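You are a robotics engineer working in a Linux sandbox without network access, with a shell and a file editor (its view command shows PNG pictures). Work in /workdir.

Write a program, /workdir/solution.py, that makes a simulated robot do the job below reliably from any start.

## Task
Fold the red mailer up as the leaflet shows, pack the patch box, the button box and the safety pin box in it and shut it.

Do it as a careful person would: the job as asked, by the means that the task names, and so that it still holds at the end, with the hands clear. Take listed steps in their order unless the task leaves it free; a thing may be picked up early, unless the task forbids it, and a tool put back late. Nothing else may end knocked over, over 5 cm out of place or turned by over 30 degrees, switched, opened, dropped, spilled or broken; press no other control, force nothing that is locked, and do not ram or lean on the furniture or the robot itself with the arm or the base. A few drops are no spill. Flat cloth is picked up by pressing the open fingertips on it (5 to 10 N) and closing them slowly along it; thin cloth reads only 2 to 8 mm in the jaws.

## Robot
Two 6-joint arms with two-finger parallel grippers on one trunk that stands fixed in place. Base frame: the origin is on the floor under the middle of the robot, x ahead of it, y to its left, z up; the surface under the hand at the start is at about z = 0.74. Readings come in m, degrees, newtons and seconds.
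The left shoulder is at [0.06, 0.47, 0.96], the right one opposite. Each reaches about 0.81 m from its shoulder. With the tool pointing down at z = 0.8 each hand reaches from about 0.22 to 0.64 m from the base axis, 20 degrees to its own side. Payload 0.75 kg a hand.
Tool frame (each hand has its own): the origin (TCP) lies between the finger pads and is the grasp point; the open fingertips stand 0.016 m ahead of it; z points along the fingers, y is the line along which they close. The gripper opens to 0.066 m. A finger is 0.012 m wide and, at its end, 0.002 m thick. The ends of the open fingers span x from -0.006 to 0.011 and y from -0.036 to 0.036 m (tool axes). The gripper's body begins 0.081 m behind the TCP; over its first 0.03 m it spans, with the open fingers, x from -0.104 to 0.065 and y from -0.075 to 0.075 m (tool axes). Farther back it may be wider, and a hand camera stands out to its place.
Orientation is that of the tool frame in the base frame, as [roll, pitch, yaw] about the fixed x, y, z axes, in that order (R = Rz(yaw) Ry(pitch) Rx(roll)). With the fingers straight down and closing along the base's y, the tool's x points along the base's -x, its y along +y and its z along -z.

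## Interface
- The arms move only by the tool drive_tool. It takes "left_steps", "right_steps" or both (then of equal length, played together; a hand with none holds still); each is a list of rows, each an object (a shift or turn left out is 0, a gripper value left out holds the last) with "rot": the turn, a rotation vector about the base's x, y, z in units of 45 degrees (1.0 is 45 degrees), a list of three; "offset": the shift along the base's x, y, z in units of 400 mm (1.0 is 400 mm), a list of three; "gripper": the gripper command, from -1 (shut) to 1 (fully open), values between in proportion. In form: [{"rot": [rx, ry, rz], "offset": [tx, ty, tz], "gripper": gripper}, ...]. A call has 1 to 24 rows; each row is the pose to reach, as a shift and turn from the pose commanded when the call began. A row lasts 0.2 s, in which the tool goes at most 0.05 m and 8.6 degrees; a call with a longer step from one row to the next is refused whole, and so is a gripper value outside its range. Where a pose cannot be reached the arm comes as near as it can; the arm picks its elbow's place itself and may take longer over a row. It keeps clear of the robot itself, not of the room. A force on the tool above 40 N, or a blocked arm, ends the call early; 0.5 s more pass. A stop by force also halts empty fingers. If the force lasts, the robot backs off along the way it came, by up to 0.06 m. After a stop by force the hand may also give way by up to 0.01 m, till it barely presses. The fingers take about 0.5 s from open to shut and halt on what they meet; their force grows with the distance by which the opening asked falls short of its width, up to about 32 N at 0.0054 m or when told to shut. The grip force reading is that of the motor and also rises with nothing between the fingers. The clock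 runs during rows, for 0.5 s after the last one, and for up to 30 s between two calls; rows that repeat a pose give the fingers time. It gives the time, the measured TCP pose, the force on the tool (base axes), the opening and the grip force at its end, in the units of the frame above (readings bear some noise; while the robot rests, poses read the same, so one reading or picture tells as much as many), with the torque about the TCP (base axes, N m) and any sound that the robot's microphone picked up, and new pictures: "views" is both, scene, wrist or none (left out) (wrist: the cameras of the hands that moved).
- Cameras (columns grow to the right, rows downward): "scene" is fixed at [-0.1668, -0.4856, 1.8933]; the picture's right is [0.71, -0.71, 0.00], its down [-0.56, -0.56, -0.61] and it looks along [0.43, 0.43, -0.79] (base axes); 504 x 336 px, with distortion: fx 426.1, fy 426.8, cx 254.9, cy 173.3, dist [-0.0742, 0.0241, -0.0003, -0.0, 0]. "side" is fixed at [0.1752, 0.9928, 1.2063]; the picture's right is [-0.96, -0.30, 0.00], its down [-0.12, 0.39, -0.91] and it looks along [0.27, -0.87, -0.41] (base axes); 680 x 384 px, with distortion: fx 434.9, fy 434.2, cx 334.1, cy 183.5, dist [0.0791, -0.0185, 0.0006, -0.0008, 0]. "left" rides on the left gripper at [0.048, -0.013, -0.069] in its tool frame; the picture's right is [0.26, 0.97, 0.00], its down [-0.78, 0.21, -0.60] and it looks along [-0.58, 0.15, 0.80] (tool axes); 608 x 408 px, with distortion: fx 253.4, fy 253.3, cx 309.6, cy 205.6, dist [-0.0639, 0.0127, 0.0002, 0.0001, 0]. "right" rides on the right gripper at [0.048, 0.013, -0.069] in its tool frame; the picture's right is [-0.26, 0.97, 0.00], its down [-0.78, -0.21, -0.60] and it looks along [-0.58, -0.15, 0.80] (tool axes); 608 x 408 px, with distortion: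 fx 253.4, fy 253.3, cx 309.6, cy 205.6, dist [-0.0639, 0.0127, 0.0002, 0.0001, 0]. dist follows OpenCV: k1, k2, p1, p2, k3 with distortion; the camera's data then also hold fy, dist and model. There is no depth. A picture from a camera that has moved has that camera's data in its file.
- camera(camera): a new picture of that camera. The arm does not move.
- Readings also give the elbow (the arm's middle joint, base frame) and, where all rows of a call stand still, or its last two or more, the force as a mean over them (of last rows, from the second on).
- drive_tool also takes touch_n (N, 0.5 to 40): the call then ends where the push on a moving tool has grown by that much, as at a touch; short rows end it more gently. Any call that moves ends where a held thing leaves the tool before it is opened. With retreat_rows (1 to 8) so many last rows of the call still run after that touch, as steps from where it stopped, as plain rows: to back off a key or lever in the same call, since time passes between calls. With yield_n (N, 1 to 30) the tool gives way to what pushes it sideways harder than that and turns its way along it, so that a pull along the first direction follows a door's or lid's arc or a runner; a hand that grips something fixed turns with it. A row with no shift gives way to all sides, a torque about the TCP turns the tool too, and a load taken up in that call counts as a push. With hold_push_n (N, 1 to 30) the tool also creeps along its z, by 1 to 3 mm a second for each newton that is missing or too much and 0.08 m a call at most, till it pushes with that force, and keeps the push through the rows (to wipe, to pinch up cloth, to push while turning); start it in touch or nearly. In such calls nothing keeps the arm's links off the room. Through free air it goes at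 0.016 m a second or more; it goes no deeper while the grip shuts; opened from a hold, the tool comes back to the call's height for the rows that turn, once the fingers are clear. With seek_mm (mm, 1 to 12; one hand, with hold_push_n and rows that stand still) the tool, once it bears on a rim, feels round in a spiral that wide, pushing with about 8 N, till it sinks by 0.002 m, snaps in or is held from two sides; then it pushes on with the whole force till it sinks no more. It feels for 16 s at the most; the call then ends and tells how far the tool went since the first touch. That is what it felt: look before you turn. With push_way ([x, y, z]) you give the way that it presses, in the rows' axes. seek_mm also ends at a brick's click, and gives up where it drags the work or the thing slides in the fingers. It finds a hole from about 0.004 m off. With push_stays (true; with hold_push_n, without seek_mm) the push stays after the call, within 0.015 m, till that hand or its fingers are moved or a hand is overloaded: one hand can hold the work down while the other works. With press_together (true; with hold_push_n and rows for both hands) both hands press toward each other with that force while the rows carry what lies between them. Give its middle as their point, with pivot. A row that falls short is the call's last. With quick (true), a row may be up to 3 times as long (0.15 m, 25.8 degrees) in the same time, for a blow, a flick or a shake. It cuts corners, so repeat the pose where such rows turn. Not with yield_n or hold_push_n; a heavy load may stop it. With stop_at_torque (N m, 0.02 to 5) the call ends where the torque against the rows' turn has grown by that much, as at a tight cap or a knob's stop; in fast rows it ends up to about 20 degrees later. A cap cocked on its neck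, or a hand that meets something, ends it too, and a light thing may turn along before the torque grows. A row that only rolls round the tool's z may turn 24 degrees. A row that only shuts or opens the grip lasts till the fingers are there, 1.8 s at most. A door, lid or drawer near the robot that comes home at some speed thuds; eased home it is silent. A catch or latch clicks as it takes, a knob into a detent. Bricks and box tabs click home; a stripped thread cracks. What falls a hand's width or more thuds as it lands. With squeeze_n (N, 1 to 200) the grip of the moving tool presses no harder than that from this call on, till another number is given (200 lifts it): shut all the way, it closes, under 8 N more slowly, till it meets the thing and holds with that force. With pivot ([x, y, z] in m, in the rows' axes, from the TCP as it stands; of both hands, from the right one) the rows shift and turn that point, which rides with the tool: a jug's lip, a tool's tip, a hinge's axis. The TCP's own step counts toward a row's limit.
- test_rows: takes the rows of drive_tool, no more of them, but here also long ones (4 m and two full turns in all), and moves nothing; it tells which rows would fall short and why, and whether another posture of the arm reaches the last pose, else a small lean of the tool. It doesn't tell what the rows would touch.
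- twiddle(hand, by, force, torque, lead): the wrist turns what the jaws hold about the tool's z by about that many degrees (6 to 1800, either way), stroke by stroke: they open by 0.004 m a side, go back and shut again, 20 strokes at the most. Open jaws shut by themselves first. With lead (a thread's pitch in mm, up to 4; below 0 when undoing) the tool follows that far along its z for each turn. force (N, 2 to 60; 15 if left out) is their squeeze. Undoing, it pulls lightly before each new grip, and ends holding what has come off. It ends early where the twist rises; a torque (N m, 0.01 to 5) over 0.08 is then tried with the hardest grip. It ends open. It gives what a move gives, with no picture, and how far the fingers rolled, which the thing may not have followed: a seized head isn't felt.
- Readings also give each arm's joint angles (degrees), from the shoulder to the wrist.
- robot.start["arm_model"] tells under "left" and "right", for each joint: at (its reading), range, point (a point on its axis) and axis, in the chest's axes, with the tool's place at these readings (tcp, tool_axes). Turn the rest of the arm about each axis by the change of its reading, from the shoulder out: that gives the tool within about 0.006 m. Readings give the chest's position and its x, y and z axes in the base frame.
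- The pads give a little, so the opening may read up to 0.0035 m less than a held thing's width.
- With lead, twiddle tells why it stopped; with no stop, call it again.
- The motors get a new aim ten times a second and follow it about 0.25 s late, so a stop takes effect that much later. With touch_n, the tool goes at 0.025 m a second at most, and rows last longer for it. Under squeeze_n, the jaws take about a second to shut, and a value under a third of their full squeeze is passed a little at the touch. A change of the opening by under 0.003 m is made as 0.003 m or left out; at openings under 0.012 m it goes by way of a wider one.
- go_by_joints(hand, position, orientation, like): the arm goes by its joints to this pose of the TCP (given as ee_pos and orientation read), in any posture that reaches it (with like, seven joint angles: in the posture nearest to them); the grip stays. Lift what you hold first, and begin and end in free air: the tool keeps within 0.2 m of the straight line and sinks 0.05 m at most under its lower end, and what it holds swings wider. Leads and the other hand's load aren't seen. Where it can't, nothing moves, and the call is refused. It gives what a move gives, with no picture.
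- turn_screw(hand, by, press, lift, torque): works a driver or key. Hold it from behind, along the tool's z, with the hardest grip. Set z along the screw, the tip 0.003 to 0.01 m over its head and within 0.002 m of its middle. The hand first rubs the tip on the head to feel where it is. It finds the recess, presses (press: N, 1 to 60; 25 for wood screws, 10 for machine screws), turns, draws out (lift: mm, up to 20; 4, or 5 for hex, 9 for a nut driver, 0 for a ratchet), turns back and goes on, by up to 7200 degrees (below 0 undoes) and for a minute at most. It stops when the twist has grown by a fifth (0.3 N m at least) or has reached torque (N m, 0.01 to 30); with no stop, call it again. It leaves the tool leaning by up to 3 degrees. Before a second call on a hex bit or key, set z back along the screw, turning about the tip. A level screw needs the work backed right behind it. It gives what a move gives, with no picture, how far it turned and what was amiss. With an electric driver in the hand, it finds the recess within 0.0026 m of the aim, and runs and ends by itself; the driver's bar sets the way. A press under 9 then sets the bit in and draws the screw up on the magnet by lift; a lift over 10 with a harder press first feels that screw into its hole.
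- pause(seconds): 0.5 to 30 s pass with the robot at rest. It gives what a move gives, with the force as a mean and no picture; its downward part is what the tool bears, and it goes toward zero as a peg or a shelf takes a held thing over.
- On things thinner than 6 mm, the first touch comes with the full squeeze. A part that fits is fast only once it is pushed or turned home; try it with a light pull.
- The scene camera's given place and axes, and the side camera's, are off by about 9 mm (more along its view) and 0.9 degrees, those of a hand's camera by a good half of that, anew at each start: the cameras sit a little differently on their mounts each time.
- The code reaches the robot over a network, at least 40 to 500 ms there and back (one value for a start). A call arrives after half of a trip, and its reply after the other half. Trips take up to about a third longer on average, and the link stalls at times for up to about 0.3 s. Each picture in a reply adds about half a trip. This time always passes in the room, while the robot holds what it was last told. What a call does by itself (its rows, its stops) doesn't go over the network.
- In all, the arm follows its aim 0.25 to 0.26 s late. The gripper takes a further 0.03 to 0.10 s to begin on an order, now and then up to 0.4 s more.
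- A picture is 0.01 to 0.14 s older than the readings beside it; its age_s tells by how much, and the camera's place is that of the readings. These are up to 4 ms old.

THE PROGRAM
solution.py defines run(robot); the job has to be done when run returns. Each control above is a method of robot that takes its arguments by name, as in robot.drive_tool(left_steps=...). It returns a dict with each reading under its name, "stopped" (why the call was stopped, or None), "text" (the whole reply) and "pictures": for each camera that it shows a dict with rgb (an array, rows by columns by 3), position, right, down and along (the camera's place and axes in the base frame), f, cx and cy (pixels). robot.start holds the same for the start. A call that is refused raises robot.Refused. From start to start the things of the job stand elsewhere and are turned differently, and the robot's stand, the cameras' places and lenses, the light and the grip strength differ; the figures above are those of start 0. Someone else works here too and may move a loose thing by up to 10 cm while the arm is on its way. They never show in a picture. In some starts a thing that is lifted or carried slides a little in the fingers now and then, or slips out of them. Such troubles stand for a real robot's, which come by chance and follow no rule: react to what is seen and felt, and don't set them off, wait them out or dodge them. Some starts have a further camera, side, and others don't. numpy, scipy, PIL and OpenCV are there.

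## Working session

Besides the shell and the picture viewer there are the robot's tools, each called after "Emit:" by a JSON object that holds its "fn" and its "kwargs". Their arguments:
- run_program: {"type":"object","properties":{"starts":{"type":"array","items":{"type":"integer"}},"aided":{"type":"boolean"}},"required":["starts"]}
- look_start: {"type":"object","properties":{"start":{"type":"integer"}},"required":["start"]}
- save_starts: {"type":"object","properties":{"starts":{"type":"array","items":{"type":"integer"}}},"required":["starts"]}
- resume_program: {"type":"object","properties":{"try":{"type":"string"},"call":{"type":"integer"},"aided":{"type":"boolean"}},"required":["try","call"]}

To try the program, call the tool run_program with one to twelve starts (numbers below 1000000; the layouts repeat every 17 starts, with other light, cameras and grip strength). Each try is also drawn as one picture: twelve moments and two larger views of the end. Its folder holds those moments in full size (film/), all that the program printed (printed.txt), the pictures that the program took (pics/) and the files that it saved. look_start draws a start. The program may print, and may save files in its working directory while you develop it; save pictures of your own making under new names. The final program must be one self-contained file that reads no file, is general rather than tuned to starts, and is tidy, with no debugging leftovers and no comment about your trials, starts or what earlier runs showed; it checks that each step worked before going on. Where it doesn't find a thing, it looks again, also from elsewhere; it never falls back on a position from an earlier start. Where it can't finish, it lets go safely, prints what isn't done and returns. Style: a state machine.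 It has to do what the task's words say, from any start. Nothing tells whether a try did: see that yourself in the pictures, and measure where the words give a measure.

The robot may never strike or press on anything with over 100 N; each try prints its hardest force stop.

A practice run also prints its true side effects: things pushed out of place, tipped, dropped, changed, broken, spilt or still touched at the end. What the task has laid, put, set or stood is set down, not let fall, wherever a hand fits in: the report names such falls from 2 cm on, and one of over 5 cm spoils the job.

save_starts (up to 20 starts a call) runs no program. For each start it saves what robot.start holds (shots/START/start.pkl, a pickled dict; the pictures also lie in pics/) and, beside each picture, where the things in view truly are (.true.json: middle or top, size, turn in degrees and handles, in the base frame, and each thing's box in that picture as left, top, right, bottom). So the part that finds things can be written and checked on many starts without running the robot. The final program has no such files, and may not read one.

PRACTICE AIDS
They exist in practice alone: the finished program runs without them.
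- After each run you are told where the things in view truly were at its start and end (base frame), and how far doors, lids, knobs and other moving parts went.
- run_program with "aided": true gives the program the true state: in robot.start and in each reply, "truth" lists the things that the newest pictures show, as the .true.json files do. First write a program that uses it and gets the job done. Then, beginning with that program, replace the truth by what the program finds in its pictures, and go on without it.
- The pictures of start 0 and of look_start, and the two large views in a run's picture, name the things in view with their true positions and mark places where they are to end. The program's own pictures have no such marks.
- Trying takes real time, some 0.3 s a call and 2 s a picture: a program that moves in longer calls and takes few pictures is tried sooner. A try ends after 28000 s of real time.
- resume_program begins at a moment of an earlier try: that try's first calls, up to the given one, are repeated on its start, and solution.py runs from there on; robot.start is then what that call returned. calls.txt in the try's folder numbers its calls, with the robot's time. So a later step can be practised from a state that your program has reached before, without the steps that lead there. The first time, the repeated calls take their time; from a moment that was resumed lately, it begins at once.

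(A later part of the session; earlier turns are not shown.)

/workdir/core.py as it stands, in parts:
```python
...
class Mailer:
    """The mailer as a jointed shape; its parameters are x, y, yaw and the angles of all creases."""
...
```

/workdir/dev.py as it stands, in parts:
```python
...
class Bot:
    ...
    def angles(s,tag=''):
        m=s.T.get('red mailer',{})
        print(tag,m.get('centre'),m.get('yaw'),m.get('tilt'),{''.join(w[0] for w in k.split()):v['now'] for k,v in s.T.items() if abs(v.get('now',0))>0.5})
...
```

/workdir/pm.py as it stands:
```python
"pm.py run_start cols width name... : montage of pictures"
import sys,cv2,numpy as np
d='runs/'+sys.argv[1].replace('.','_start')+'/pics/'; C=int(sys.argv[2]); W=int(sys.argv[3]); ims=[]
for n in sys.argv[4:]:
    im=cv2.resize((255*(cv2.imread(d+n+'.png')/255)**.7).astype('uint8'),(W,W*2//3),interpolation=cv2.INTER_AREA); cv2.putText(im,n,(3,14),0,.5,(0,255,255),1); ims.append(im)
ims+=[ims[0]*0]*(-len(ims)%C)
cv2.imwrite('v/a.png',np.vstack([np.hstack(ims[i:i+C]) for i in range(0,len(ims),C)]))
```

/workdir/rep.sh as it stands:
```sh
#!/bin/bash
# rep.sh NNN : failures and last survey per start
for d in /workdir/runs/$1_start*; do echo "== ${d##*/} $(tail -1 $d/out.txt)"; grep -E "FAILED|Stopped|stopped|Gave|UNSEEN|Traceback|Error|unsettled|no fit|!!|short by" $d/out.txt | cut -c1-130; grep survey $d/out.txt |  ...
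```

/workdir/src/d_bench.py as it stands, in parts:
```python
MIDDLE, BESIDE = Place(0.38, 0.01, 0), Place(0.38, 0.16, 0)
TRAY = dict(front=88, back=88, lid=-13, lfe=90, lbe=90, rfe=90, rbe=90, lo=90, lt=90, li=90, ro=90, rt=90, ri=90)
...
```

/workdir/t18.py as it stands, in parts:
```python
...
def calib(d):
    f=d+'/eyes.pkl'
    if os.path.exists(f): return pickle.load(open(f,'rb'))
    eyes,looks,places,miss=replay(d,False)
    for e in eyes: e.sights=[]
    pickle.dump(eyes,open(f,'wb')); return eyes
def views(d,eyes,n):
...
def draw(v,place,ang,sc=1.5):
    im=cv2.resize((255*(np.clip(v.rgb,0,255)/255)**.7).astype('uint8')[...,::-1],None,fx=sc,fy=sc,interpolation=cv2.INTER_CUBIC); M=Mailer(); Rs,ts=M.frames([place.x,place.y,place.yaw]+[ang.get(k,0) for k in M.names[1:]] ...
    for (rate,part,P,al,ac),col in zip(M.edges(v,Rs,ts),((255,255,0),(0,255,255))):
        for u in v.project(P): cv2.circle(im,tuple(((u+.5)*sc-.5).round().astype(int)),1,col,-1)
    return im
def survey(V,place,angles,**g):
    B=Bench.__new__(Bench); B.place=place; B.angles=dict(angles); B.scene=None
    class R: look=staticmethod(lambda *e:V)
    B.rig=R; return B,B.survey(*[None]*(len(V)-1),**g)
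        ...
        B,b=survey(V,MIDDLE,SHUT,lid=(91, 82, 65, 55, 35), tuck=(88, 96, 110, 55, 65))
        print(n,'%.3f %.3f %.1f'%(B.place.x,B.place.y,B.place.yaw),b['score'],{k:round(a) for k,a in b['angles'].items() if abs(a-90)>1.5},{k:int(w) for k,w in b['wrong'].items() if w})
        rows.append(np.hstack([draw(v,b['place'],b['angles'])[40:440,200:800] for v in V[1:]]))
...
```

```bash
cd /workdir; ./rep.sh 082; for s in 90 81; do echo; grep -A40 "reach the patch" runs/082_start$s/out.txt | grep -v width | cut -c1-190 | head -32; done
```

```text
== 082_start74 real time 2469 s
   [108] no fit safety pin box
   [716] survey (0.372 0.010 -1) err 6.6 -1.3 0.1 h755/899 v0.8 front=88/89 back=93/91 lid=85/91 tuck=110/88
== 082_start81 real time 2852 s
   [880] survey (0.371 0.011 1) err -1.2 4.3 0.0 h489/732 v0.8 front=90/89 back=92/91 lid=91/91 tuck=88/88
== 082_start88 real time 2372 s
   [455] width 18.9 !!
   FAILED roll the left wall front=88 back=88 lid=-6 lfe=89 lbe=90 lo=51 lt=55 li=43 rfe=90 rbe=90 ro=90 rt=92 ri=89
   [535] no fit patch box
   FAILED pack the patch box front=89 back=89 lid=-8 lfe=90 lbe=90 lo=90 lt=90 li=90 rfe=90 rbe=90 ro=90 rt=91 ri=89
   [601] no fit patch box
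   [724] unsettled [3.2 1.8 2.1]
   [816] survey (0.384 0.017 0) err -4.1 -0.9 -0.7 h458/762 v0.7 front=91/89 back=88/91 lid=90/91 tuck=96/88
== 082_start90 real time 2495 s
   [60] no fit button box
   [60] no fit button box
   [732] survey (0.374 0.010 1) err -1.4 0.1 -0.6 h528/763 v0.8 front=92/89 back=93/91 lid=91/92 tuck=88/88

[502] t=1069 #25 reach the patch box
    pat (0.537 -0.203 -0) err [-2. -1.  0. -0.]; but (0.507 -0.274 0) err [-3. -0. -0.  0.]; saf (0.499 -0.338 0) err [-2.  0. -0. -1.]
[502] t=1069 #26 pack the patch box
   [533] survey (0.375 0.010 1) err -1.1 -0.5 -0.3 h456/860 v0.7 front=89/89 back=89/89 lid=-13/-14
    pat (0.378 0.026 0) err [-1.  0.  0. -1.]; but (0.507 -0.274 0) err [-3. -0. -0.  0.]; saf (0.499 -0.338 0) err [-2.  0. -0. -1.]
[535] t=1127 #27 stow the patch box
   [550] survey (0.375 0.010 1) err -1.2 0.9 -0.3 h300/747 v0.8 front=90/89 back=89/89 lid=-13/-14
    pat (0.379 0.062 -1) err [-1.  2. -0. -1.]; but (0.507 -0.274 0) err [-3. -0. -0.  0.]; saf (0.499 -0.338 0) err [-2.  0. -0. -1.]
[552] t=1154 #28 reach the button box
    pat (0.379 0.062 -1) err [-1.  2. -0. -1.]; but (0.507 -0.274 0) err [-3. -0. -0.  0.]; saf (0.499 -0.338 0) err [-2.  0. -0. -1.]
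[552] t=1154 #29 pack the button box
   [584] survey (0.375 0.010 1) err -1.1 -0.9 -0.4 h479/863 v0.7 front=90/89 back=89/89 lid=-14/-14
    pat (0.379 0.062 -1) err [-1.  2. -0. -1.]; but (0.376 -0.020 -0) err [-2.  0.  0. -1.]; saf (0.499 -0.338 0) err [-2.  0. -0. -1.]
[586] t=1211 #30 stow the button box
   [599] survey (0.375 0.010 1) err -1.1 0.7 -0.4 h345/736 v0.7 front=90/89 back=89/89 lid=-13/-14
   [610] survey (0.375 0.010 1) err -1.1 0.7 -0.4 h345/737 v0.7 front=90/90 back=89/89 lid=-13/-14
    pat (0.379 0.062 -1) err [-1.  2. -0. -1.]; but (0.377 -0.044 0) err [-1.  1. -0. -1.]; saf (0.499 -0.338 0) err [-2.  0. -0. -1.]
[612] t=1251 #31 reach the safety pin box
    pat (0.379 0.062 -1) err [-1.  2. -0. -1.]; but (0.377 -0.044 0) err [-1.  1. -0. -1.]; saf (0.499 -0.338 0) err [-2.  0. -0. -1.]
[612] t=1251 #32 pack the safety pin box
   [642] survey (0.375 0.009 1) err -1.0 -0.6 -0.5 h465/861 v0.7 front=90/90 back=90/89 lid=-15/-14
    pat (0.379 0.062 -1) err [-1.  1. -0. -1.]; but (0.377 -0.044 0) err [-2.  3. -0. -2.]; saf (0.381 0.006 1) err [-1.  0.  1. -0.]
[644] t=1304 #33 tidy the row of boxes
   [649] survey (0.375 0.009 1) err -1.2 -0.6 -0.4 h475/862 v0.7 front=89/90 back=90/89 lid=-14/-14
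    pat (0.379 0.062 -0) err [-1.  1.  0. -0.]; but (0.377 -0.047 1) err [-2.  0. -2. -1.]; saf (0.380 0.006 1) err [-2.  0.  2. -0.]
[652] t=1316 #34 fold the tuck flap
   [671] survey (0.374 0.010 1) err 0.2 0.3 -0.9 h515/773 v1.0 front=89/90 back=90/89 lid=-14/-14 tuck=59/59
[671] t=1357 #35 fold the right wing
   [674] survey (0.374 0.010 1) err 0.0 0.3 -0.9 h516/771 v1.0 front=89/90 back=90/89 lid=-14/-14
   [683] survey (0.374 0.010 1) err 0.3 0.7 -1.0 h546/789 v1.0 front=89/90 back=92/91 lid=-11/-10 rw=92/91
[683] t=1380 #36 fold the left wing
   [696] survey (0.375 0.010 2) err -1.1 -1.2 -0.5 h429/747 v1.0 front=89/90 back=92/91 lid=-11/-10

[558] t=1140 #25 reach the patch box
    pat (0.539 -0.203 -0) err [ 2.  6.  1. -0.]; but (0.509 -0.273 -0) err [ 4.  6.  0. -0.]; saf (0.500 -0.337 -1) err [5. 6. 0. 0.]
[558] t=1140 #26 pack the patch box
   [594] survey (0.372 0.010 0) err -0.8 3.0 0.3 h480/870 v0.7 front=90/89 back=88/89 lid=-11/-14
    pat (0.375 0.032 0) err [-1.  2.  1.  0.]; but (0.509 -0.273 -0) err [ 4.  6.  0. -0.]; saf (0.500 -0.337 -1) err [5. 6. 0. 0.]
[596] t=1200 #27 stow the patch box
   [610] survey (0.372 0.010 1) err -0.9 3.8 0.2 h301/723 v0.7 front=90/89 back=88/89 lid=-12/-14
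   [621] survey (0.372 0.011 1) err -1.2 4.1 0.2 h294/720 v0.8 front=91/89 back=88/89 lid=-12/-14
   [632] survey (0.372 0.011 1) err -1.1 4.2 0.3 h296/720 v0.8 front=90/89 back=88/89 lid=-12/-14
   [643] survey (0.372 0.011 1) err -0.6 3.4 0.4 h298/725 v0.7 front=90/90 back=88/89 lid=-13/-14
    pat (0.378 0.066 -0) err [-0.  3.  1. -0.]; but (0.509 -0.273 -0) err [ 4.  6.  0. -0.]; saf (0.500 -0.337 -1) err [5. 6. 0. 0.]
[645] t=1268 #28 reach the button box
    pat (0.378 0.066 -0) err [-0.  3.  1. -0.]; but (0.509 -0.273 -0) err [ 4.  6.  0. -0.]; saf (0.500 -0.337 -1) err [5. 6. 0. 0.]
[645] t=1268 #29 pack the button box
   [680] survey (0.372 0.010 1) err -0.9 2.9 0.3 h502/861 v0.7 front=90/90 back=89/89 lid=-13/-14
    pat (0.378 0.066 -0) err [-0.  3.  1. -0.]; but (0.373 -0.014 0) err [1. 4. 1. 0.]; saf (0.500 -0.337 -1) err [5. 6. 0. 0.]
[682] t=1328 #30 stow the button box
   [694] survey (0.372 0.010 1) err -1.2 2.3 0.3 h308/719 v1.3 front=91/90 back=88/89 lid=-12/-14
   [705] survey (0.372 0.010 1) err -1.2 3.0 0.3 h306/722 v1.3 front=91/90 back=88/89 lid=-12/-14
   [716] survey (0.372 0.010 1) err -1.0 3.8 0.3 h310/725 v0.8 front=91/90 back=88/89 lid=-12/-14
    pat (0.378 0.066 -0) err [-0.  3.  1. -0.]; but (0.373 -0.041 1) err [ 0.  4.  1. -0.]; saf (0.500 -0.337 -1) err [5. 6. 0. 0.]
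[718] t=1382 #31 reach the safety pin box
    pat (0.378 0.066 -0) err [-0.  3.  1. -0.]; but (0.373 -0.041 1) err [ 0.  4.  1. -0.]; saf (0.500 -0.337 -1) err [5. 6. 0. 0.]
[718] t=1382 #32 pack the safety pin box
   [756] survey (0.372 0.010 1) err -0.8 3.0 0.4 h481/859 v0.7 front=90/90 back=89/89 lid=-13/-14
    pat (0.378 0.066 -0) err [-0.  3.  1. -0.]; but (0.373 -0.041 1) err [ 1.  8.  1. -2.]; saf (0.375 0.009 1) err [-0.  4.  1.  0.]
[758] t=1445 #33 tidy the row of boxes
   [763] survey (0.372 0.010 1) err -0.6 2.8 0.3 h474/862 v0.7 front=90/90 back=89/89 lid=-13/-14
   [777] survey (0.372 0.010 1) err -1.3 2.7 0.3 h300/722 v1.3 front=91/89 back=88/89 lid=-12/-14
   [787] survey (0.372 0.010 1) err -1.6 4.5 0.3 h322/758 v0.9 front=91/89 back=88/90 lid=-12/-14
   [799] survey (0.372 0.010 1) err -0.6 3.6 0.2 h328/721 v0.7 front=90/89 back=88/90 lid=-12/-14
    pat (0.378 0.066 0) err [0. 3. 1. 0.]; but (0.373 -0.044 3) err [ 1.  3. -2.  0.]; saf (0.375 0.009 1) err [0. 4. 2. 0.]
```

```bash
cd /workdir; grep -A62 "raise the left wall" runs/082_start88/out.txt | cut -c1-190; grep -B1 -A12 "set the button" runs/082_start90/out.txt | cut -c1-190 | head -20;  grep -A14 "set the button" runs/082_start81/out.txt | cut -c1-190 | head -20; cat lg.py gf.py
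```

```text
[409] t=771 #21 raise the left wall
   [416] survey (0.382 0.010 1) err -3.0 -2.3 -0.7 h616/1020 v0.7 front=89/88 back=88/88 lid=-8/-8
   [432] width 2.1
   [434] width 2.1
   [442] survey (0.380 0.009 0) err -4.3 -1.9 -0.3 h518/919 v0.6 front=88/87 back=88/88 lid=-7/-7 lo=46/47 li=3/1
[442] t=832 #22 roll the left wall
   [455] width 18.9 !!
   [459] survey (0.376 0.009 1) err -4.0 -1.1 -0.5 h332/506 v0.8 front=91/88 back=87/88 lid=-7/-6 lo=54/51 lt=44/55 li=55/43
   FAILED roll the left wall front=88 back=88 lid=-6 lfe=89 lbe=90 lo=51 lt=55 li=43 rfe=90 rbe=90 ro=90 rt=92 ri=89
   [469] survey (0.377 0.009 1) err -3.2 -1.4 -0.5 h552/1019 v0.7 front=88/88 back=87/88 lid=-7/-8 lo=51/51 lt=44/55 li=55/43
   [473] survey (0.377 0.009 1) err -3.3 -1.4 -0.5 h545/1018 v0.7 front=88/88 back=87/88 lid=-6/-8 lt=45/55 li=55/43
   [477] survey (0.377 0.009 1) err -3.0 -1.4 -0.5 h555/1047 v0.7 front=88/88 back=87/88 lid=-7/-8 lt=45/55 li=55/43
[477] t=885 #22 roll the left wall
   [488] width 8.4
   [490] heard: click, click
   [494] survey (0.376 0.008 1) err -4.3 -1.3 -0.9 h327/414 v0.9 front=89/89 back=89/88 lid=-7/-8 lo=90/90 lt=82/81 li=102/99
[494] t=916 #23 lock the left wall
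   [506] survey (0.376 0.008 1) err -3.7 -2.0 -0.3 h396/619 v0.9 front=89/89 back=88/89 lid=-6/-8 lt=82/90 li=102/89
[506] t=936 #24 press the right wall home
   [526] survey (0.375 0.009 1) err -3.0 -0.6 -0.6 h321/607 v0.9 front=90/89 back=89/89 lid=-7/-8
[526] t=973 #25 reach the patch box
    pat (0.540 -0.202 0) err [-4. -3.  1.  0.]; but (0.508 -0.276 -0) err [-5. -3. -1. -0.]; saf (0.591 -0.273 0) err [-4. -3. -2. -1.]
[526] t=973 #26 pack the patch box
   [535] no fit patch box
    pat (0.533 -0.131 0) err [-4. -2. -1. -1.]; but (0.508 -0.276 -0) err [-5. -3. -1. -0.]; saf (0.591 -0.273 0) err [-4. -3. -2. -1.]
   FAILED pack the patch box front=89 back=89 lid=-8 lfe=90 lbe=90 lo=90 lt=90 li=90 rfe=90 rbe=90 ro=90 rt=91 ri=89
   [541] survey (0.375 0.009 1) err -3.6 -1.1 -0.5 h520/917 v0.7 front=90/89 back=89/89 lid=-7/-8
[541] t=991 #25 reach the patch box
   [544] width 2.4
   [551] survey (0.379 0.132 -0) err -1.9 28.8 0.2 h440/596 v0.9 front=90/90 back=89/89 lid=-7/-7
   [563] width 50.7
   [567] width 50.7
   [578] width 2.1
   [585] survey (0.381 0.047 1) err -3.7 -30.9 -0.5 h384/600 v0.9 front=91/90 back=89/90 lid=-6/-7
    pat (0.541 -0.204 0) err [-5. -3. -0. -1.]; but (0.508 -0.276 -0) err [-5. -3. -1. -0.]; saf (0.591 -0.273 0) err [-4. -3. -2. -1.]
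[585] t=1065 #26 pack the patch box
   [594] width 50.7
   [601] no fit patch box
   [601] width 50.7
   [616] survey (0.381 0.018 1) err -3.9 -2.4 -0.8 h498/739 v0.7 front=90/90 back=90/90 lid=-7/-7
    pat (0.383 0.033 1) err [-4. -2.  2. -0.]; but (0.508 -0.276 -0) err [-5. -3. -1. -0.]; saf (0.591 -0.273 0) err [-4. -3. -2. -1.]
[618] t=1111 #27 stow the patch box
   [630] survey (0.381 0.018 1) err -4.3 -1.0 -0.8 h382/602 v0.6 front=91/90 back=89/90 lid=-6/-7
   [641] survey (0.381 0.018 1) err -4.2 -1.0 -0.8 h385/600 v0.6 front=91/90 back=89/90 lid=-6/-7
    pat (0.385 0.070 0) err [-3. -0.  1. -1.]; but (0.508 -0.276 -0) err [-5. -3. -1. -0.]; saf (0.591 -0.273 0) err [-4. -3. -2. -1.]
[643] t=1141 #28 reach the button box
    pat (0.385 0.070 0) err [-3. -0.  1. -1.]; but (0.508 -0.276 -0) err [-5. -3. -1. -0.]; saf (0.591 -0.273 0) err [-4. -3. -2. -1.]
[643] t=1141 #29 pack the button box
   [656] width 44.7
   [663] width 44.7
   [676] survey (0.381 0.018 1) err -4.0 -2.5 -0.8 h492/743 v0.7 front=90/90 back=89/90 lid=-6/-7
    pat (0.385 0.070 0) err [-3. -0.  1. -1.]; but (0.377 -0.010 -0) err [-4. -1.  1. -1.]; saf (0.591 -0.273 0) err [-4. -3. -2. -1.]
[678] t=1190 #30 stow the button box
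   [694] survey (0.381 0.018 1) err -3.9 -0.9 -0.7 h374/606 v0.6 front=90/90 back=89/90 lid=-6/-7
    pat (0.385 0.070 0) err [-3. -1.  1. -1.]; but (0.378 -0.039 -0) err [-4. -1.  0. -1.]; saf (0.591 -0.273 0) err [-4. -3. -2. -1.]
[696] t=1213 #31 reach the safety pin box
    pat (0.385 0.070 0) err [-3. -1.  1. -1.]; but (0.378 -0.039 -0) err [-4. -1.  0. -1.]; saf (0.591 -0.273 0) err [-4. -3. -2. -1.]
[696] t=1213 #32 pack the safety pin box
   [709] width 39.0
   [716] width 39.0
   [724] unsettled [3.2 1.8 2.1]
   [732] survey (0.381 0.018 1) err -3.7 -2.6 -0.6 h490/736 v0.7 front=90/90 back=90/90 lid=-7/-7
    pat (0.385 0.070 0) err [-4. -3.  1.  0.]; but (0.378 -0.039 -0) err [-4. -1.  0. -1.]; saf (0.381 0.014 0) err [-4. -2.  0.  0.]
    pat (0.397 -0.041 85) err [ 1.  1.  1. -0.]; but (0.278 -0.042 74) err [-1.  1.  0. -1.]; saf (0.473 -0.030 86) err [-2.  2. -1. -0.]
[56] t=84 #2 set the button box aside
   [60] no fit button box
   [60] no fit button box
   [75] width 45.0
   [79] width 45.0
    pat (0.397 -0.041 85) err [ 1.  1.  1. -0.]; but (0.507 -0.274 0) err [-3. -0. -0.  0.]; saf (0.473 -0.030 86) err [-2.  2. -1. -0.]
[87] t=147 #3 set the patch box aside
   [96] width 50.8
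   [100] width 50.8
    pat (0.537 -0.203 -0) err [-2. -1.  0. -0.]; but (0.507 -0.274 0) err [-3. -0. -0.  0.]; saf (0.473 -0.030 86) err [-2.  2. -1. -0.]
[109] t=191 #4 set the safety pin box aside
   [119] width 39.1
   [123] width 39.1
[62] t=92 #2 set the button box aside
   [73] width 45.0
   [77] width 45.0
    pat (0.418 -0.039 89) err [ 3.  5.  1. -0.]; but (0.509 -0.273 -0) err [ 4.  6.  0. -0.]; saf (0.499 -0.046 -61) err [ 2.  6.  0. -3.]
[88] t=152 #3 set the patch box aside
   [99] width 50.8
   [103] width 50.8
    pat (0.539 -0.203 -0) err [ 2.  6.  1. -0.]; but (0.509 -0.273 -0) err [ 4.  6.  0. -0.]; saf (0.499 -0.046 -61) err [ 2.  6.  0. -3.]
[116] t=211 #4 set the safety pin box aside
   [137] width 39.1
   [141] width 39.1
    pat (0.539 -0.203 -0) err [ 2.  6.  1. -0.]; but (0.509 -0.273 -0) err [ 4.  6.  0. -0.]; saf (0.500 -0.337 -1) err [5. 6. 0. 0.]
[151] t=274 #5 slide the blank
   [156] survey (0.425 0.293 13) err -2.3 5.3 0.5 h524/650 v0.8 
   [169] survey (0.448 0.162 33) err 0.4 5.1 0.4 h532/650 v1.0 
"lg.py run a b : calls a..b of a run with truth angles"
import sys,pickle,glob,numpy as np,lab
L=pickle.load(open(lab.rd(sys.argv[1])+'/log.pkl','rb')); a,b=int(sys.argv[2]),int(sys.argv[3])
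for e in L:
    if a<=e['n']<=b:
        r=e['r']; kw=e['kw']; h='left' if 'left_steps' in kw or kw.get('hand')=='left' else 'right' if 'right_steps' in kw or kw.get('hand')=='right' else None
        s='%d %s t=%s'%(e['n'],e['name'][:5],r.get('time_s'))
        if h: s+=' %s%s'%(h[0],len(kw.get(h+'_steps',[])) or '')
        for k in ('left','right'):
            if k+'_width' in r and (h in (k,None) or len(sys.argv)>4): s+=' %s w%.1f F%s'%(k[0].upper(),r[k+'_width']*1e3,np.round(r[k+'_contact_force']).astype(int))
        T={t['name'].replace('red mailer ',''):t for t in r.get('truth') or []}
        if 'red mailer' in T: m=T['red mailer']; s+=' @%s %s t%s'%(np.round(np.array(m['centre'])*1e3).astype(int),m['yaw']+90,m['tilt'])
        s+=' '+' '.join('%s=%.0f'%(lab.short(k),v['now']) for k,v in T.items() if abs(v.get('now',0))>1.5)
        print(s, r.get('stopped') or '')
"gf.py run a b side: grip details"
import sys,pickle,numpy as np,lab
h=sys.argv[4]
for e in pickle.load(open(lab.rd(sys.argv[1])+'/log.pkl','rb')):
    r=e['r']
    if int(sys.argv[2])<=e['n']<=int(sys.argv[3]) and h+'_steps' in e['kw']:
        T={lab.short(t['name'].replace('red mailer ','')):t.get('now') for t in r.get('truth') or []}
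        print(e['n'],len(e['kw'][h+'_steps']),'g%.1f'%((e['kw'][h+'_steps'][-1]['gripper']+1)*33),{k:v for k,v in e['kw'].items() if 'steps' not in k},'w%.1f G%.1f'%(r[h+'_width']*1e3,r[h+'_grip_force']),np.round(r[h+'_contact_force']),'z%.1f'%(r[h+'_ee_pos'][2]*1e3-756),*['%s=%.1f'%(k,T[k]) for k in ('front','back',h[0]+'o',h[0]+'t',h[0]+'i') if k in T])
```

```bash
cd /workdir; python3 lg.py 82.88 442 459 x | cut -c1-200; echo; python3 lg.py 82.88 478 492 x| cut -c1-200; echo;  grep -A3 "roll the left" runs/082_start{74,81,90}/out.txt | cut -c1-150
```

```text
442 camer t=None @[380   9 741] 0.0 t0 lo=47 lfe=90 lbe=89 rt=91 ro=90 rfe=90 ri=88 
443 go_by t=834.8 r L w30.0 F[ 2  0 -1] R w66.0 F[-2 -3 -1] @[380   9 741] 0.0 t0 rt=91 rfe=90 lo=47 ro=90 ri=88 lfe=90 lbe=89 
444 drive t=837.6 r10 L w30.0 F[ 2 -1 -1] R w39.9 F[0 0 1] @[380   9 741] 0.0 t0 rfe=90 rt=91 ro=90 ri=88 rbe=90 front=88 back=88 
445 drive t=838.8 r3 L w30.0 F[ 1 -1 -2] R w39.9 F[-2 -4  0] @[380   9 741] 0.0 t0 rfe=90 rt=91 ro=90 ri=88 rbe=90 front=88 back=88 
446 drive t=840.0 r3 L w30.0 F[ 1 -1 -1] R w39.9 F[-2 -3  0] @[380   9 741] 0.0 t0 rfe=90 rt=91 ri=88 ro=90 rbe=90 front=88 back=88 
447 drive t=841.2 r3 L w30.0 F[ 1  0 -1] R w39.9 F[ 2  4 -2] @[380   9 741] 0.0 t0 rt=91 rfe=90 ro=90 ri=88 rbe=90 front=88 back=88 
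448 drive t=842.4 r3 L w30.0 F[ 2  0 -2] R w39.9 F[ 1  2 -2] @[380   9 741] 0.0 t0 rfe=90 rt=91 ri=88 ro=90 rbe=90 front=88 back=88 
449 drive t=844.8 r7 L w30.0 F[ 1 -1  0] R w8.7 F[ 2  3 12] @[379  10 742] 0.0 t0 rfe=90 rt=91 ri=89 ro=90 rbe=90 front=88 back=88 
450 go_by t=846.5 l L w30.0 F[2 0 1] R w8.7 F[ 2  3 13] @[378  10 742] 0.0 t0 rfe=90 rt=91 ri=89 ro=90 rbe=90 front=88 back=88 lid=-6 
451 drive t=847.9 l3 L w66.0 F[ 1  0 -1] R w8.7 F[ 1  1 13] @[378  10 742] 1.0 t0 rfe=90 rt=91 ri=89 ro=90 rbe=90 front=88 back=88 lid=-6 
452 drive t=852.5 l20 L w66.0 F[-3  2  1] R w8.7 F[ 0  2 14] @[377   9 742] 1.0 t0 rfe=90 rt=91 ri=89 ro=90 li=3 lt=4 rbe=90 lo=90 lfe=90 lbe=90 
453 drive t=857.1 l20 L w30.6 F[-2  3  4] R w8.7 F[ 2  0 15] @[377   8 741] 1.0 t0 lfe=90 li=58 lo=90 rfe=90 rt=91 lt=100 ri=89 ro=90 lbe=90 rbe=90 front=88 
454 drive t=858.3 l3 L w24.6 F[-2  2  5] R w8.7 F[ 0  0 16] @[377   7 741] 1.0 t0 lfe=90 li=64 lo=89 rfe=90 rt=91 lt=98 ri=89 ro=90 lbe=90 rbe=90 front=88 
455 drive t=859.9 l5 L w18.9 F[ 3 -6 -1] R w8.7 F[ 2  1 15] @[376   9 742] 1.0 t1 lfe=90 li=87 lo=89 rfe=90 rt=92 lt=82 ri=89 ro=90 lbe=90 rbe=90 front=88 
456 drive t=862.5 l10 L w39.6 F[ 0  0 -2] R w8.7 F[ 2  1 15] @[376   9 742] 1.0 t0 rfe=90 rt=92 ri=89 ro=90 li=43 rbe=90 lt=55 lfe=89 front=88 lo=51 
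457 pause t=863.6 L w39.6 F[ 1  0 -2] R w8.7 F[ 2  1 14] @[376   9 742] 1.0 t0 rfe=90 rt=92 ri=89 ro=90 li=43 rbe=90 lt=55 lfe=89 front=88 lo=51 
458 camer t=None @[376   9 742] 1.0 t0 rfe=90 rt=92 ri=89 ro=90 li=43 rbe=90 lt=55 lfe=89 front=88 lo=51 
459 camer t=None @[376   9 742] 1.0 t0 rfe=90 rt=92 ri=89 ro=90 li=43 rbe=90 lt=55 lfe=89 front=88 lo=51 

478 go_by t=889.7 r L w65.7 F[ 1 -1  0] R w65.7 F[-1 -2  0] @[377   9 741] 1.0 t0 rt=91 rfe=90 ro=90 lt=55 li=43 ri=89 rbe=90 lo=51 lfe=89 
479 drive t=892.5 r10 L w65.7 F[-1  0  1] R w39.6 F[1 0 2] @[377   9 741] 1.0 t0 rfe=90 rt=91 ri=89 ro=90 rbe=90 front=88 back=88 lid=-8 lt=55 li=43 
480 drive t=893.7 r3 L w65.7 F[ 1  0 -1] R w39.6 F[-3 -3  0] @[377   9 741] 1.0 t0 rt=91 rfe=90 ri=89 ro=90 rbe=90 front=88 back=88 lid=-8 lt=55 li=43 
481 drive t=894.9 r3 L w65.7 F[0 0 0] R w39.6 F[-1 -2  0] @[377   9 741] 1.0 t0 rt=91 rfe=90 ri=89 ro=90 rbe=90 front=88 back=88 lid=-8 lt=55 li=43 
482 drive t=897.1 r7 L w65.7 F[0 0 0] R w8.7 F[ 3  3 18] @[377  10 742] 1.0 t0 rt=91 rfe=90 ri=89 ro=90 rbe=90 front=88 back=88 lid=-8 lt=55 li=43 
483 go_by t=899.2 l L w65.7 F[1 0 1] R w8.7 F[ 3  4 19] @[377  10 742] 1.0 t0 rt=91 rfe=90 ri=89 ro=90 lt=55 rbe=90 li=43 lo=50 front=88 lfe=89 
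484 drive t=900.4 l3 L w65.7 F[0 0 1] R w8.7 F[ 3  2 18] @[376  10 742] 1.0 t0 rt=91 rfe=90 ri=89 ro=90 lt=55 rbe=90 li=43 lo=50 front=88 lfe=89 
485 drive t=903.6 l13 L w65.7 F[-4  4  1] R w8.7 F[ 2  4 17] @[376  10 742] 1.0 t0 li=44 rt=91 rfe=90 lt=57 ri=89 ro=90 lfe=89 lo=75 rbe=90 lbe=89 front=88 
486 drive t=906.6 l12 L w30.0 F[-2  4  3] R w8.7 F[ 2  2 19] @[376   8 741] 1.0 t0 lfe=89 li=70 lo=89 rt=91 rfe=90 ri=89 ro=90 lt=89 lbe=89 rbe=90 front=88 
487 drive t=907.8 l3 L w21.0 F[-4  4  5] R w8.7 F[ 1  0 18] @[376   8 741] 1.0 t0 lfe=90 li=81 lo=89 rt=92 rfe=90 ri=89 ro=90 lt=86 lbe=90 rbe=90 front=88 
488 drive t=909.4 l5 L w8.4 F[ 3 -7 -3] R w8.7 F[ 2  2 18] @[376   8 742] 1.0 t0 lfe=90 li=108 lo=90 rt=92 rfe=90 ri=89 ro=90 lt=73 lbe=90 rbe=90 front=88 
489 drive t=911.0 l5 L w9.0 F[ 2 -6 -3] R w8.7 F[ 3  1 18] @[376   8 742] 1.0 t0 lfe=90 li=108 lo=90 rt=92 rfe=90 ri=89 ro=90 lt=73 lbe=90 rbe=90 front=88 
490 drive t=912.6 l5 L w9.3 F[-3  1 10] R w8.7 F[ 3  3 16] @[376   8 741] 1.0 t0 lfe=90 lo=90 li=100 rt=92 rfe=90 ri=89 ro=90 lt=81 lbe=90 rbe=90 front=88 
491 drive t=915.2 l10 L w40.2 F[ 0  0 -3] R w8.7 F[ 1  2 18] @[376   8 742] 1.0 t0 rt=92 rfe=90 ri=89 ro=90 lt=81 rbe=90 li=99 lfe=90 lo=90 front=89 
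492 pause t=916.3 L w40.2 F[ 0  0 -2] R w8.7 F[ 2  2 18] @[376   8 742] 1.0 t0 rt=92 rfe=90 ri=89 ro=90 lt=81 rbe=90 li=99 lfe=90 lo=90 front=89 

runs/082_start74/out.txt:[418] t=882 #22 roll the left wall
runs/082_start74/out.txt-   [427] width 8.4
runs/082_start74/out.txt-   [429] heard: click, click
runs/082_start74/out.txt-   [433] survey (0.370 0.009 -1) err 6.7 -1.2 -0.0 h428/581 v0.8 front=89/89 back=89/88 lid=-9/-8 lo=90/90 lt=80/81 li=100/98
--
runs/082_start81/out.txt:[507] t=1036 #22 roll the left wall
runs/082_start81/out.txt-   [520] width 8.4
runs/082_start81/out.txt-   [523] heard: click, click
runs/082_start81/out.txt-   [527] survey (0.373 0.010 1) err -1.8 3.5 -0.0 h374/532 v0.9 front=90/89 back=88/88 lid=-12/-14 lo=90/90 lt=80/80 li=100/1
--
runs/082_start90/out.txt:[453] t=966 #22 roll the left wall
runs/082_start90/out.txt-   [464] width 8.1
runs/082_start90/out.txt-   [466] heard: click, click
runs/082_start90/out.txt-   [470] survey (0.375 0.011 1) err -2.0 0.5 -0.7 h299/550 v0.9 front=88/89 back=88/88 lid=-12/-14 lo=90/90 lt=80/81 li=100/9
```

```bash
cd /workdir; cat runs/080_start88/printed.txt runs/075_start74/printed.txt | cut -c1-220; grep -n -v -E "s (drive_tool|go_by_joints|pause|camera)$" runs/080_start88/calls.txt | head;  grep -n -v -E "s (drive_tool|go_by_joints|pause|camera)$" runs/075_start74/calls.txt | head; sed -n '425,530p' runs/080_start88/calls.txt | awk '{printf "%s:%.1f:%s ", $1,$2-t,substr($4,1,2); t=$2}'; echo; ls runs/080_start88/pics/*.png | sed 's/.*\///;s/.png//' | sort -n | awk -F_ '$1>440 && $1<600' | tr '\n' ' '
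```

```text
Stopped while trying to roll the left wall: stopped in row 11 (left hand): the force on the tool passed its limit at 45 N (the readings are from after the stop); the commanded pose is now the measured one
Stopped while trying to roll the left wall: stopped in row 10 (left hand): the force on the tool passed its limit at 46 N (the readings are from after the stop); the commanded pose is now the measured one
Stopped while trying to roll the left wall: stopped in row 11 (left hand): the force on the tool passed its limit at 49 N (the readings are from after the stop); the commanded pose is now the measured one
425:776.4:ca 426:2.0:go 427:1.4:dr 428:4.6:dr 429:4.6:dr 430:1.2:dr 431:2.1:dr 432:2.6:dr 433:1.1:pa 434:0.1:ca 435:0.1:ca 436:2.5:go 437:1.8:dr 438:1.2:dr 439:1.2:dr 440:2.2:dr 441:2.6:dr 442:1.6:dr 443:1.2:dr 444:1.2:dr 445:1.2:dr 446:2.4:dr 447:2.8:dr 448:3.6:go 449:1.8:dr 450:1.1:pa 451:0.1:ca 452:0.1:ca 453:4.9:dr 454:1.7:go 455:1.6:dr 456:0.8:go 457:0.9:go 458:1.0:pa 459:0.1:ca 460:0.1:ca 461:0.2:ca 462:4.4:pa 463:0.1:ca 464:0.1:ca 465:0.1:ca 466:3.2:pa 467:0.1:ca 468:0.1:ca 469:0.2:ca 470:4.3:go 471:3.2:dr 472:1.2:dr 473:1.2:dr 474:2.6:dr 475:1.1:pa 476:0.0:ca 477:0.2:ca 478:2.4:go 479:1.2:dr 480:3.2:dr 481:3.5:dr 482:1.7:dr 483:1.6:dr 484:1.6:dr 485:3.8:dr 486:1.6:dr 487:2.6:dr 488:1.8:dr 489:1.6:dr 490:1.6:dr 491:2.6:dr 492:1.0:pa 493:0.1:ca 494:0.1:ca 495:2.7:go 496:1.8:dr 497:1.2:dr 498:1.2:dr 499:1.2:dr 500:1.2:dr 501:1.2:dr 502:1.2:dr 503:2.2:dr 504:2.6:dr 505:3.6:go 506:1.4:dr 507:1.1:pa 508:0.0:ca 509:0.2:ca 510:4.5:dr 511:1.7:go 512:1.4:dr 513:1.1:pa 514:0.0:ca 515:0.2:ca 516:0.1:ca 517:4.0:go 518:3.0:dr 519:1.2:dr 520:1.2:dr 521:1.2:dr 522:1.2:dr 523:1.2:dr 524:2.2:dr 525:1.7:go 526:1.6:dr 527:1.2:dr 528:1.2:dr 529:2.6:dr 530:1.6:dr 
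451_scene 452_right 453_left 462_scene 463_right 472_scene 473_right 489_scene 490_right 497_scene 498_left 499_right 501_scene 502_left 503_right 505_scene 506_left 507_right 514_scene 515_right 531_scene 532_right 546_scene 547_right 552_scene 553_left 554_right 579_scene 580_left 581_right 593_scene 594_left 
```

```bash
cd /workdir; ls runs/080_start88/pics/*.png | sed 's/.*\///;s/.png//' | sort -n | awk -F_ '$1>380 && $1<455' | tr '\n' ' '; echo; sed -n '375,426p' runs/080_start88/calls.txt | awk '{printf "%s:%.1f:%s ", $1,$2-t,substr($4,1,2); t=$2}'; python3 pm.py 080.88 4 380 453_left 463_right 473_right 490_right 498_left 499_right 515_right 532_right
```

```text
389_scene 390_right 399_scene 400_right 410_scene 411_right 419_scene 420_right 424_scene 425_right 426_left 451_scene 452_right 453_left 
375:690.1:go 376:2.3:dr 377:2.6:dr 378:1.5:dr 379:2.2:go 380:1.4:dr 381:1.1:pa 382:0.0:ca 383:0.2:ca 384:4.5:dr 385:1.4:go 386:1.1:pa 387:0.1:ca 388:0.1:ca 389:0.1:ca 390:4.0:go 391:3.0:dr 392:1.2:dr 393:1.2:dr 394:1.2:dr 395:1.2:dr 396:2.4:dr 397:1.7:go 398:1.7:dr 399:1.2:dr 400:1.1:dr 401:1.3:dr 402:2.6:dr 403:1.5:dr 404:2.6:dr 405:3.1:dr 406:4.0:dr 407:3.5:pa 408:3.7:dr 409:3.6:dr 410:3.7:go 411:1.8:dr 412:1.0:pa 413:0.1:ca 414:0.1:ca 415:0.2:ca 416:2.9:go 417:3.2:dr 418:1.2:dr 419:1.2:dr 420:1.2:dr 421:1.2:dr 422:2.8:dr 423:1.0:pa 424:0.1:ca 425:0.2:ca 426:2.0:go 
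```

View /workdir/v/a.png

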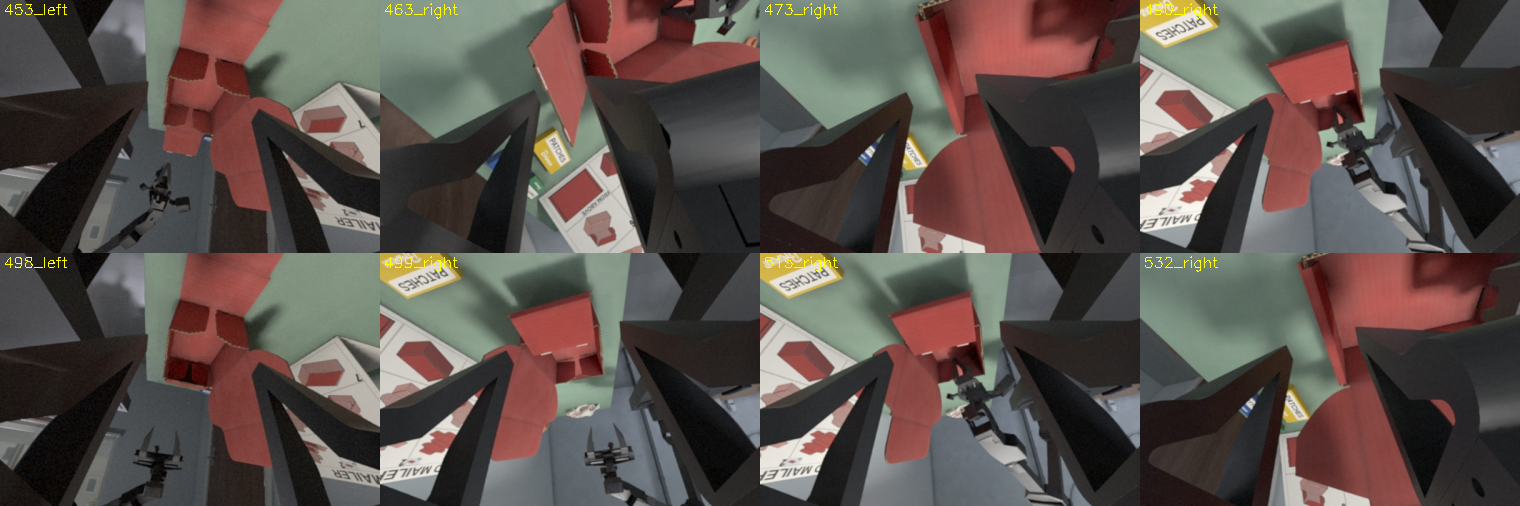

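```bash
cd /workdir; ls runs/080_start88/pics/*.png | sed 's/.*\///;s/.png//' | sort -n | awk -F_ '$1>575 && $1<720' | tr '\n' ' '; echo; sed -n '530,680p' runs/080_start88/calls.txt | awk '{printf "%s:%.1f:%s ", $1,$2-t,substr($4,1,2); t=$2}'; echo; echo; ls runs/075_start74/pics/*.png | sed 's/.*\///;s/.png//' | sort -n | awk -F_ '$1>400 && $1<560' | tr '\n' ' '; echo; sed -n '400,520p' runs/075_start74/calls.txt | awk '{printf "%s:%.1f:%s ", $1,$2-t,substr($4,1,2); t=$2}'
```

```text
579_scene 580_left 581_right 593_scene 594_left 602_scene 603_left 604_right 606_scene 607_left 608_right 610_scene 611_left 612_right 628_scene 629_left 630_right 632_scene 633_left 634_right 636_scene 637_left 638_right 659_scene 660_left 661_right 663_scene 664_left 665_right 667_scene 668_left 669_right 690_scene 691_left 701_scene 702_left 
530:947.1:dr 531:2.6:dr 532:3.0:dr 533:4.0:dr 534:3.6:pa 535:3.6:dr 536:3.6:dr 537:3.7:go 538:1.4:dr 539:1.0:pa 540:0.1:ca 541:0.1:ca 542:0.2:ca 543:2.4:go 544:2.8:dr 545:2.2:dr 546:1.7:go 547:1.4:dr 548:4.7:dr 549:4.6:dr 550:1.2:dr 551:2.1:dr 552:2.6:dr 553:1.1:pa 554:0.1:ca 555:0.1:ca 556:6.2:dr 557:1.4:go 558:1.4:dr 559:2.6:go 560:1.8:dr 561:0.8:go 562:1.1:pa 563:0.1:ca 564:0.1:ca 565:0.1:ca 566:3.5:pa 567:0.1:ca 568:0.1:ca 569:0.1:ca 570:3.6:pa 571:0.0:ca 572:0.1:ca 573:0.2:ca 574:3.9:go 575:3.0:dr 576:2.2:dr 577:2.2:go 578:1.6:dr 579:2.7:dr 580:2.8:dr 581:1.2:dr 582:3.4:dr 583:1.5:go 584:1.4:dr 585:1.6:go 586:1.2:dr 587:0.8:go 588:1.1:pa 589:0.1:ca 590:0.1:ca 591:0.1:ca 592:3.6:pa 593:0.0:ca 594:0.2:ca 595:0.1:ca 596:3.6:pa 597:0.0:ca 598:0.2:ca 599:0.1:ca 600:3.8:go 601:2.8:dr 602:1.2:dr 603:1.2:dr 604:1.2:dr 605:1.2:dr 606:1.2:dr 607:2.2:dr 608:2.2:go 609:1.7:dr 610:2.6:dr 611:2.8:dr 612:1.1:dr 613:3.5:dr 614:1.4:go 615:1.6:dr 616:1.6:go 617:1.2:dr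 618:0.8:go 619:1.1:pa 620:0.1:ca 621:0.1:ca 622:0.1:ca 623:3.3:pa 624:0.1:ca 625:0.1:ca 626:0.1:ca 627:3.6:pa 628:0.1:ca 629:0.1:ca 630:0.1:ca 631:4.4:go 632:2.8:dr 633:1.2:dr 634:1.2:dr 635:1.2:dr 636:2.2:dr 637:2.0:go 638:1.2:dr 639:4.0:dr 640:3.2:dr 641:1.7:dr 642:1.6:dr 643:1.6:dr 644:1.6:dr 645:2.4:dr 646:1.8:dr 647:1.6:dr 648:2.1:dr 649:2.6:dr 650:1.1:pa 651:0.1:ca 652:0.1:ca 653:2.6:go 654:1.8:dr 655:1.2:dr 656:1.2:dr 657:2.2:dr 658:2.6:dr 659:3.6:go 660:2.1:dr 661:1.0:pa 662:0.1:ca 663:0.1:ca 664:1.8:go 665:2.8:dr 666:1.1:dr 667:1.2:dr 668:1.2:dr 669:1.2:dr 670:2.4:dr 671:3.6:dr 672:1.5:go 673:1.4:dr 674:3.6:go 675:2.0:dr 676:2.2:dr 677:2.6:dr 678:3.7:go 679:1.5:dr 680:1.1:pa 

410_scene 411_right 412_left 418_scene 419_right 431_scene 432_right 440_scene 441_right 446_scene 447_left 448_right 468_scene 469_left 470_right 482_scene 483_left 491_scene 492_left 493_right 495_scene 496_left 497_right 499_scene 500_left 501_right 517_scene 518_left 519_right 521_scene 522_left 523_right 525_scene 526_left 527_right 541_scene 542_left 550_scene 551_left 
400:834.7:dr 401:1.2:pa 402:0.1:ca 403:0.3:ca 404:4.6:dr 405:1.8:go 406:1.5:dr 407:1.2:pa 408:0.1:ca 409:0.3:ca 410:0.3:ca 411:5.5:go 412:3.1:dr 413:1.3:dr 414:1.3:dr 415:2.4:dr 416:1.7:go 417:1.7:dr 418:2.9:dr 419:1.8:dr 420:2.8:dr 421:3.1:dr 422:4.2:dr 423:3.7:pa 424:3.8:dr 425:3.7:dr 426:3.7:go 427:1.7:dr 428:1.2:pa 429:0.2:ca 430:0.3:ca 431:0.3:ca 432:2.4:go 433:2.9:dr 434:2.3:dr 435:1.8:go 436:1.6:dr 437:4.7:dr 438:5.2:dr 439:1.3:dr 440:2.2:dr 441:2.7:dr 442:1.2:pa 443:0.2:ca 444:0.3:ca 445:4.4:dr 446:1.6:go 447:1.3:dr 448:2.7:go 449:1.5:dr 450:0.9:go 451:1.2:pa 452:0.2:ca 453:0.3:ca 454:0.2:ca 455:4.8:pa 456:0.4:ca 457:0.3:ca 458:0.3:ca 459:5.2:pa 460:0.2:ca 461:0.2:ca 462:0.3:ca 463:5.5:go 464:2.9:dr 465:2.4:dr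 466:2.2:go 467:1.5:dr 468:2.8:dr 469:2.9:dr 470:1.3:dr 471:3.5:dr 472:1.6:go 473:1.5:dr 474:1.7:go 475:1.3:dr 476:0.9:go 477:1.2:pa 478:0.3:ca 479:0.3:ca 480:0.3:ca 481:5.7:pa 482:0.2:ca 483:0.3:ca 484:0.3:ca 485:5.4:pa 486:0.2:ca 487:0.3:ca 488:0.2:ca 489:6.1:go 490:2.9:dr 491:2.5:dr 492:2.2:go 493:1.3:dr 494:4.0:dr 495:3.5:dr 496:1.9:dr 497:1.6:dr 498:1.8:dr 499:1.7:dr 500:2.6:dr 501:1.2:pa 502:0.2:ca 503:0.3:ca 504:2.7:go 505:1.9:dr 506:2.3:dr 507:2.7:dr 508:3.8:go 509:1.7:dr 510:1.2:pa 511:0.2:ca 512:0.2:ca 513:3.3:go 514:2.9:dr 515:2.3:dr 516:3.7:dr 517:1.5:go 518:1.6:dr 519:3.7:go 520:2.1:dr 
```

```bash
cd /workdir; cat > t19.py <<'E'
from t18 import *
d='runs/'+sys.argv[1].replace('.','_start'); eyes=calib(d); rows=[]
ang=dict.fromkeys(Mailer.names[1:],0.0)|TRAY|dict(lid=-8,lo=47,lt=3,li=3); pl=MIDDLE
ns=list(map(int,sys.argv[2:]))
B,b=survey(views(d,eyes,ns[0]),pl,ang,lo=(90,50,50),lt=(80,45,20),li=(100,62,45))
def show(n,B,b): print(n,'%.3f %.3f %.1f'%(B.place.x,B.place.y,B.place.yaw),b['score'],{k:round(B.angles[k]) for k in ('front','back','lid','lo','lt','li')})
show(ns[0],B,b)
for i,n in enumerate(ns[1:]):
    k=('lo','lt','li')[i%3]; V=views(d,eyes,n)
    B,b=survey(V,B.place,B.angles,**{k:(B.angles[k],*range(0,110,18))}); show(n,B,b)
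    if i%3==2: rows.append(np.hstack([draw(v,b['place'],b['angles'])[0:400,150:750] for v in V[1:]]))
cv2.imwrite('v/a.png',np.vstack(rows))
E
python3 t19.py 080.88 593 602 606 610 628 632 636 659 663 667
```

```text
593 0.377 0.009 1.3 293.0 {'front': 88, 'back': 87, 'lid': -10, 'lo': 55, 'lt': 40, 'li': 51}
602 0.377 0.008 1.2 434.0 {'front': 88, 'back': 88, 'lid': -10, 'lo': 79, 'lt': 40, 'li': 51}
606 0.377 0.008 1.2 443.0 {'front': 88, 'back': 88, 'lid': -10, 'lo': 79, 'lt': 40, 'li': 51}
610 0.377 0.008 1.2 462.0 {'front': 88, 'back': 88, 'lid': -10, 'lo': 79, 'lt': 40, 'li': 49}
628 0.379 0.005 0.3 518.0 {'front': 89, 'back': 88, 'lid': -10, 'lo': 44, 'lt': 40, 'li': 68}
632 0.379 0.005 0.2 520.0 {'front': 89, 'back': 88, 'lid': -10, 'lo': 44, 'lt': 42, 'li': 68}
636 0.379 0.005 0.3 526.0 {'front': 89, 'back': 88, 'lid': -10, 'lo': 44, 'lt': 42, 'li': 68}
659 0.382 0.002 -1.4 549.0 {'front': 89, 'back': 88, 'lid': -10, 'lo': 44, 'lt': 42, 'li': 68}
663 0.382 0.002 -1.3 551.0 {'front': 90, 'back': 88, 'lid': -10, 'lo': 44, 'lt': 43, 'li': 68}
667 0.382 0.002 -1.4 564.0 {'front': 89, 'back': 88, 'lid': -10, 'lo': 44, 'lt': 43, 'li': 67}
```

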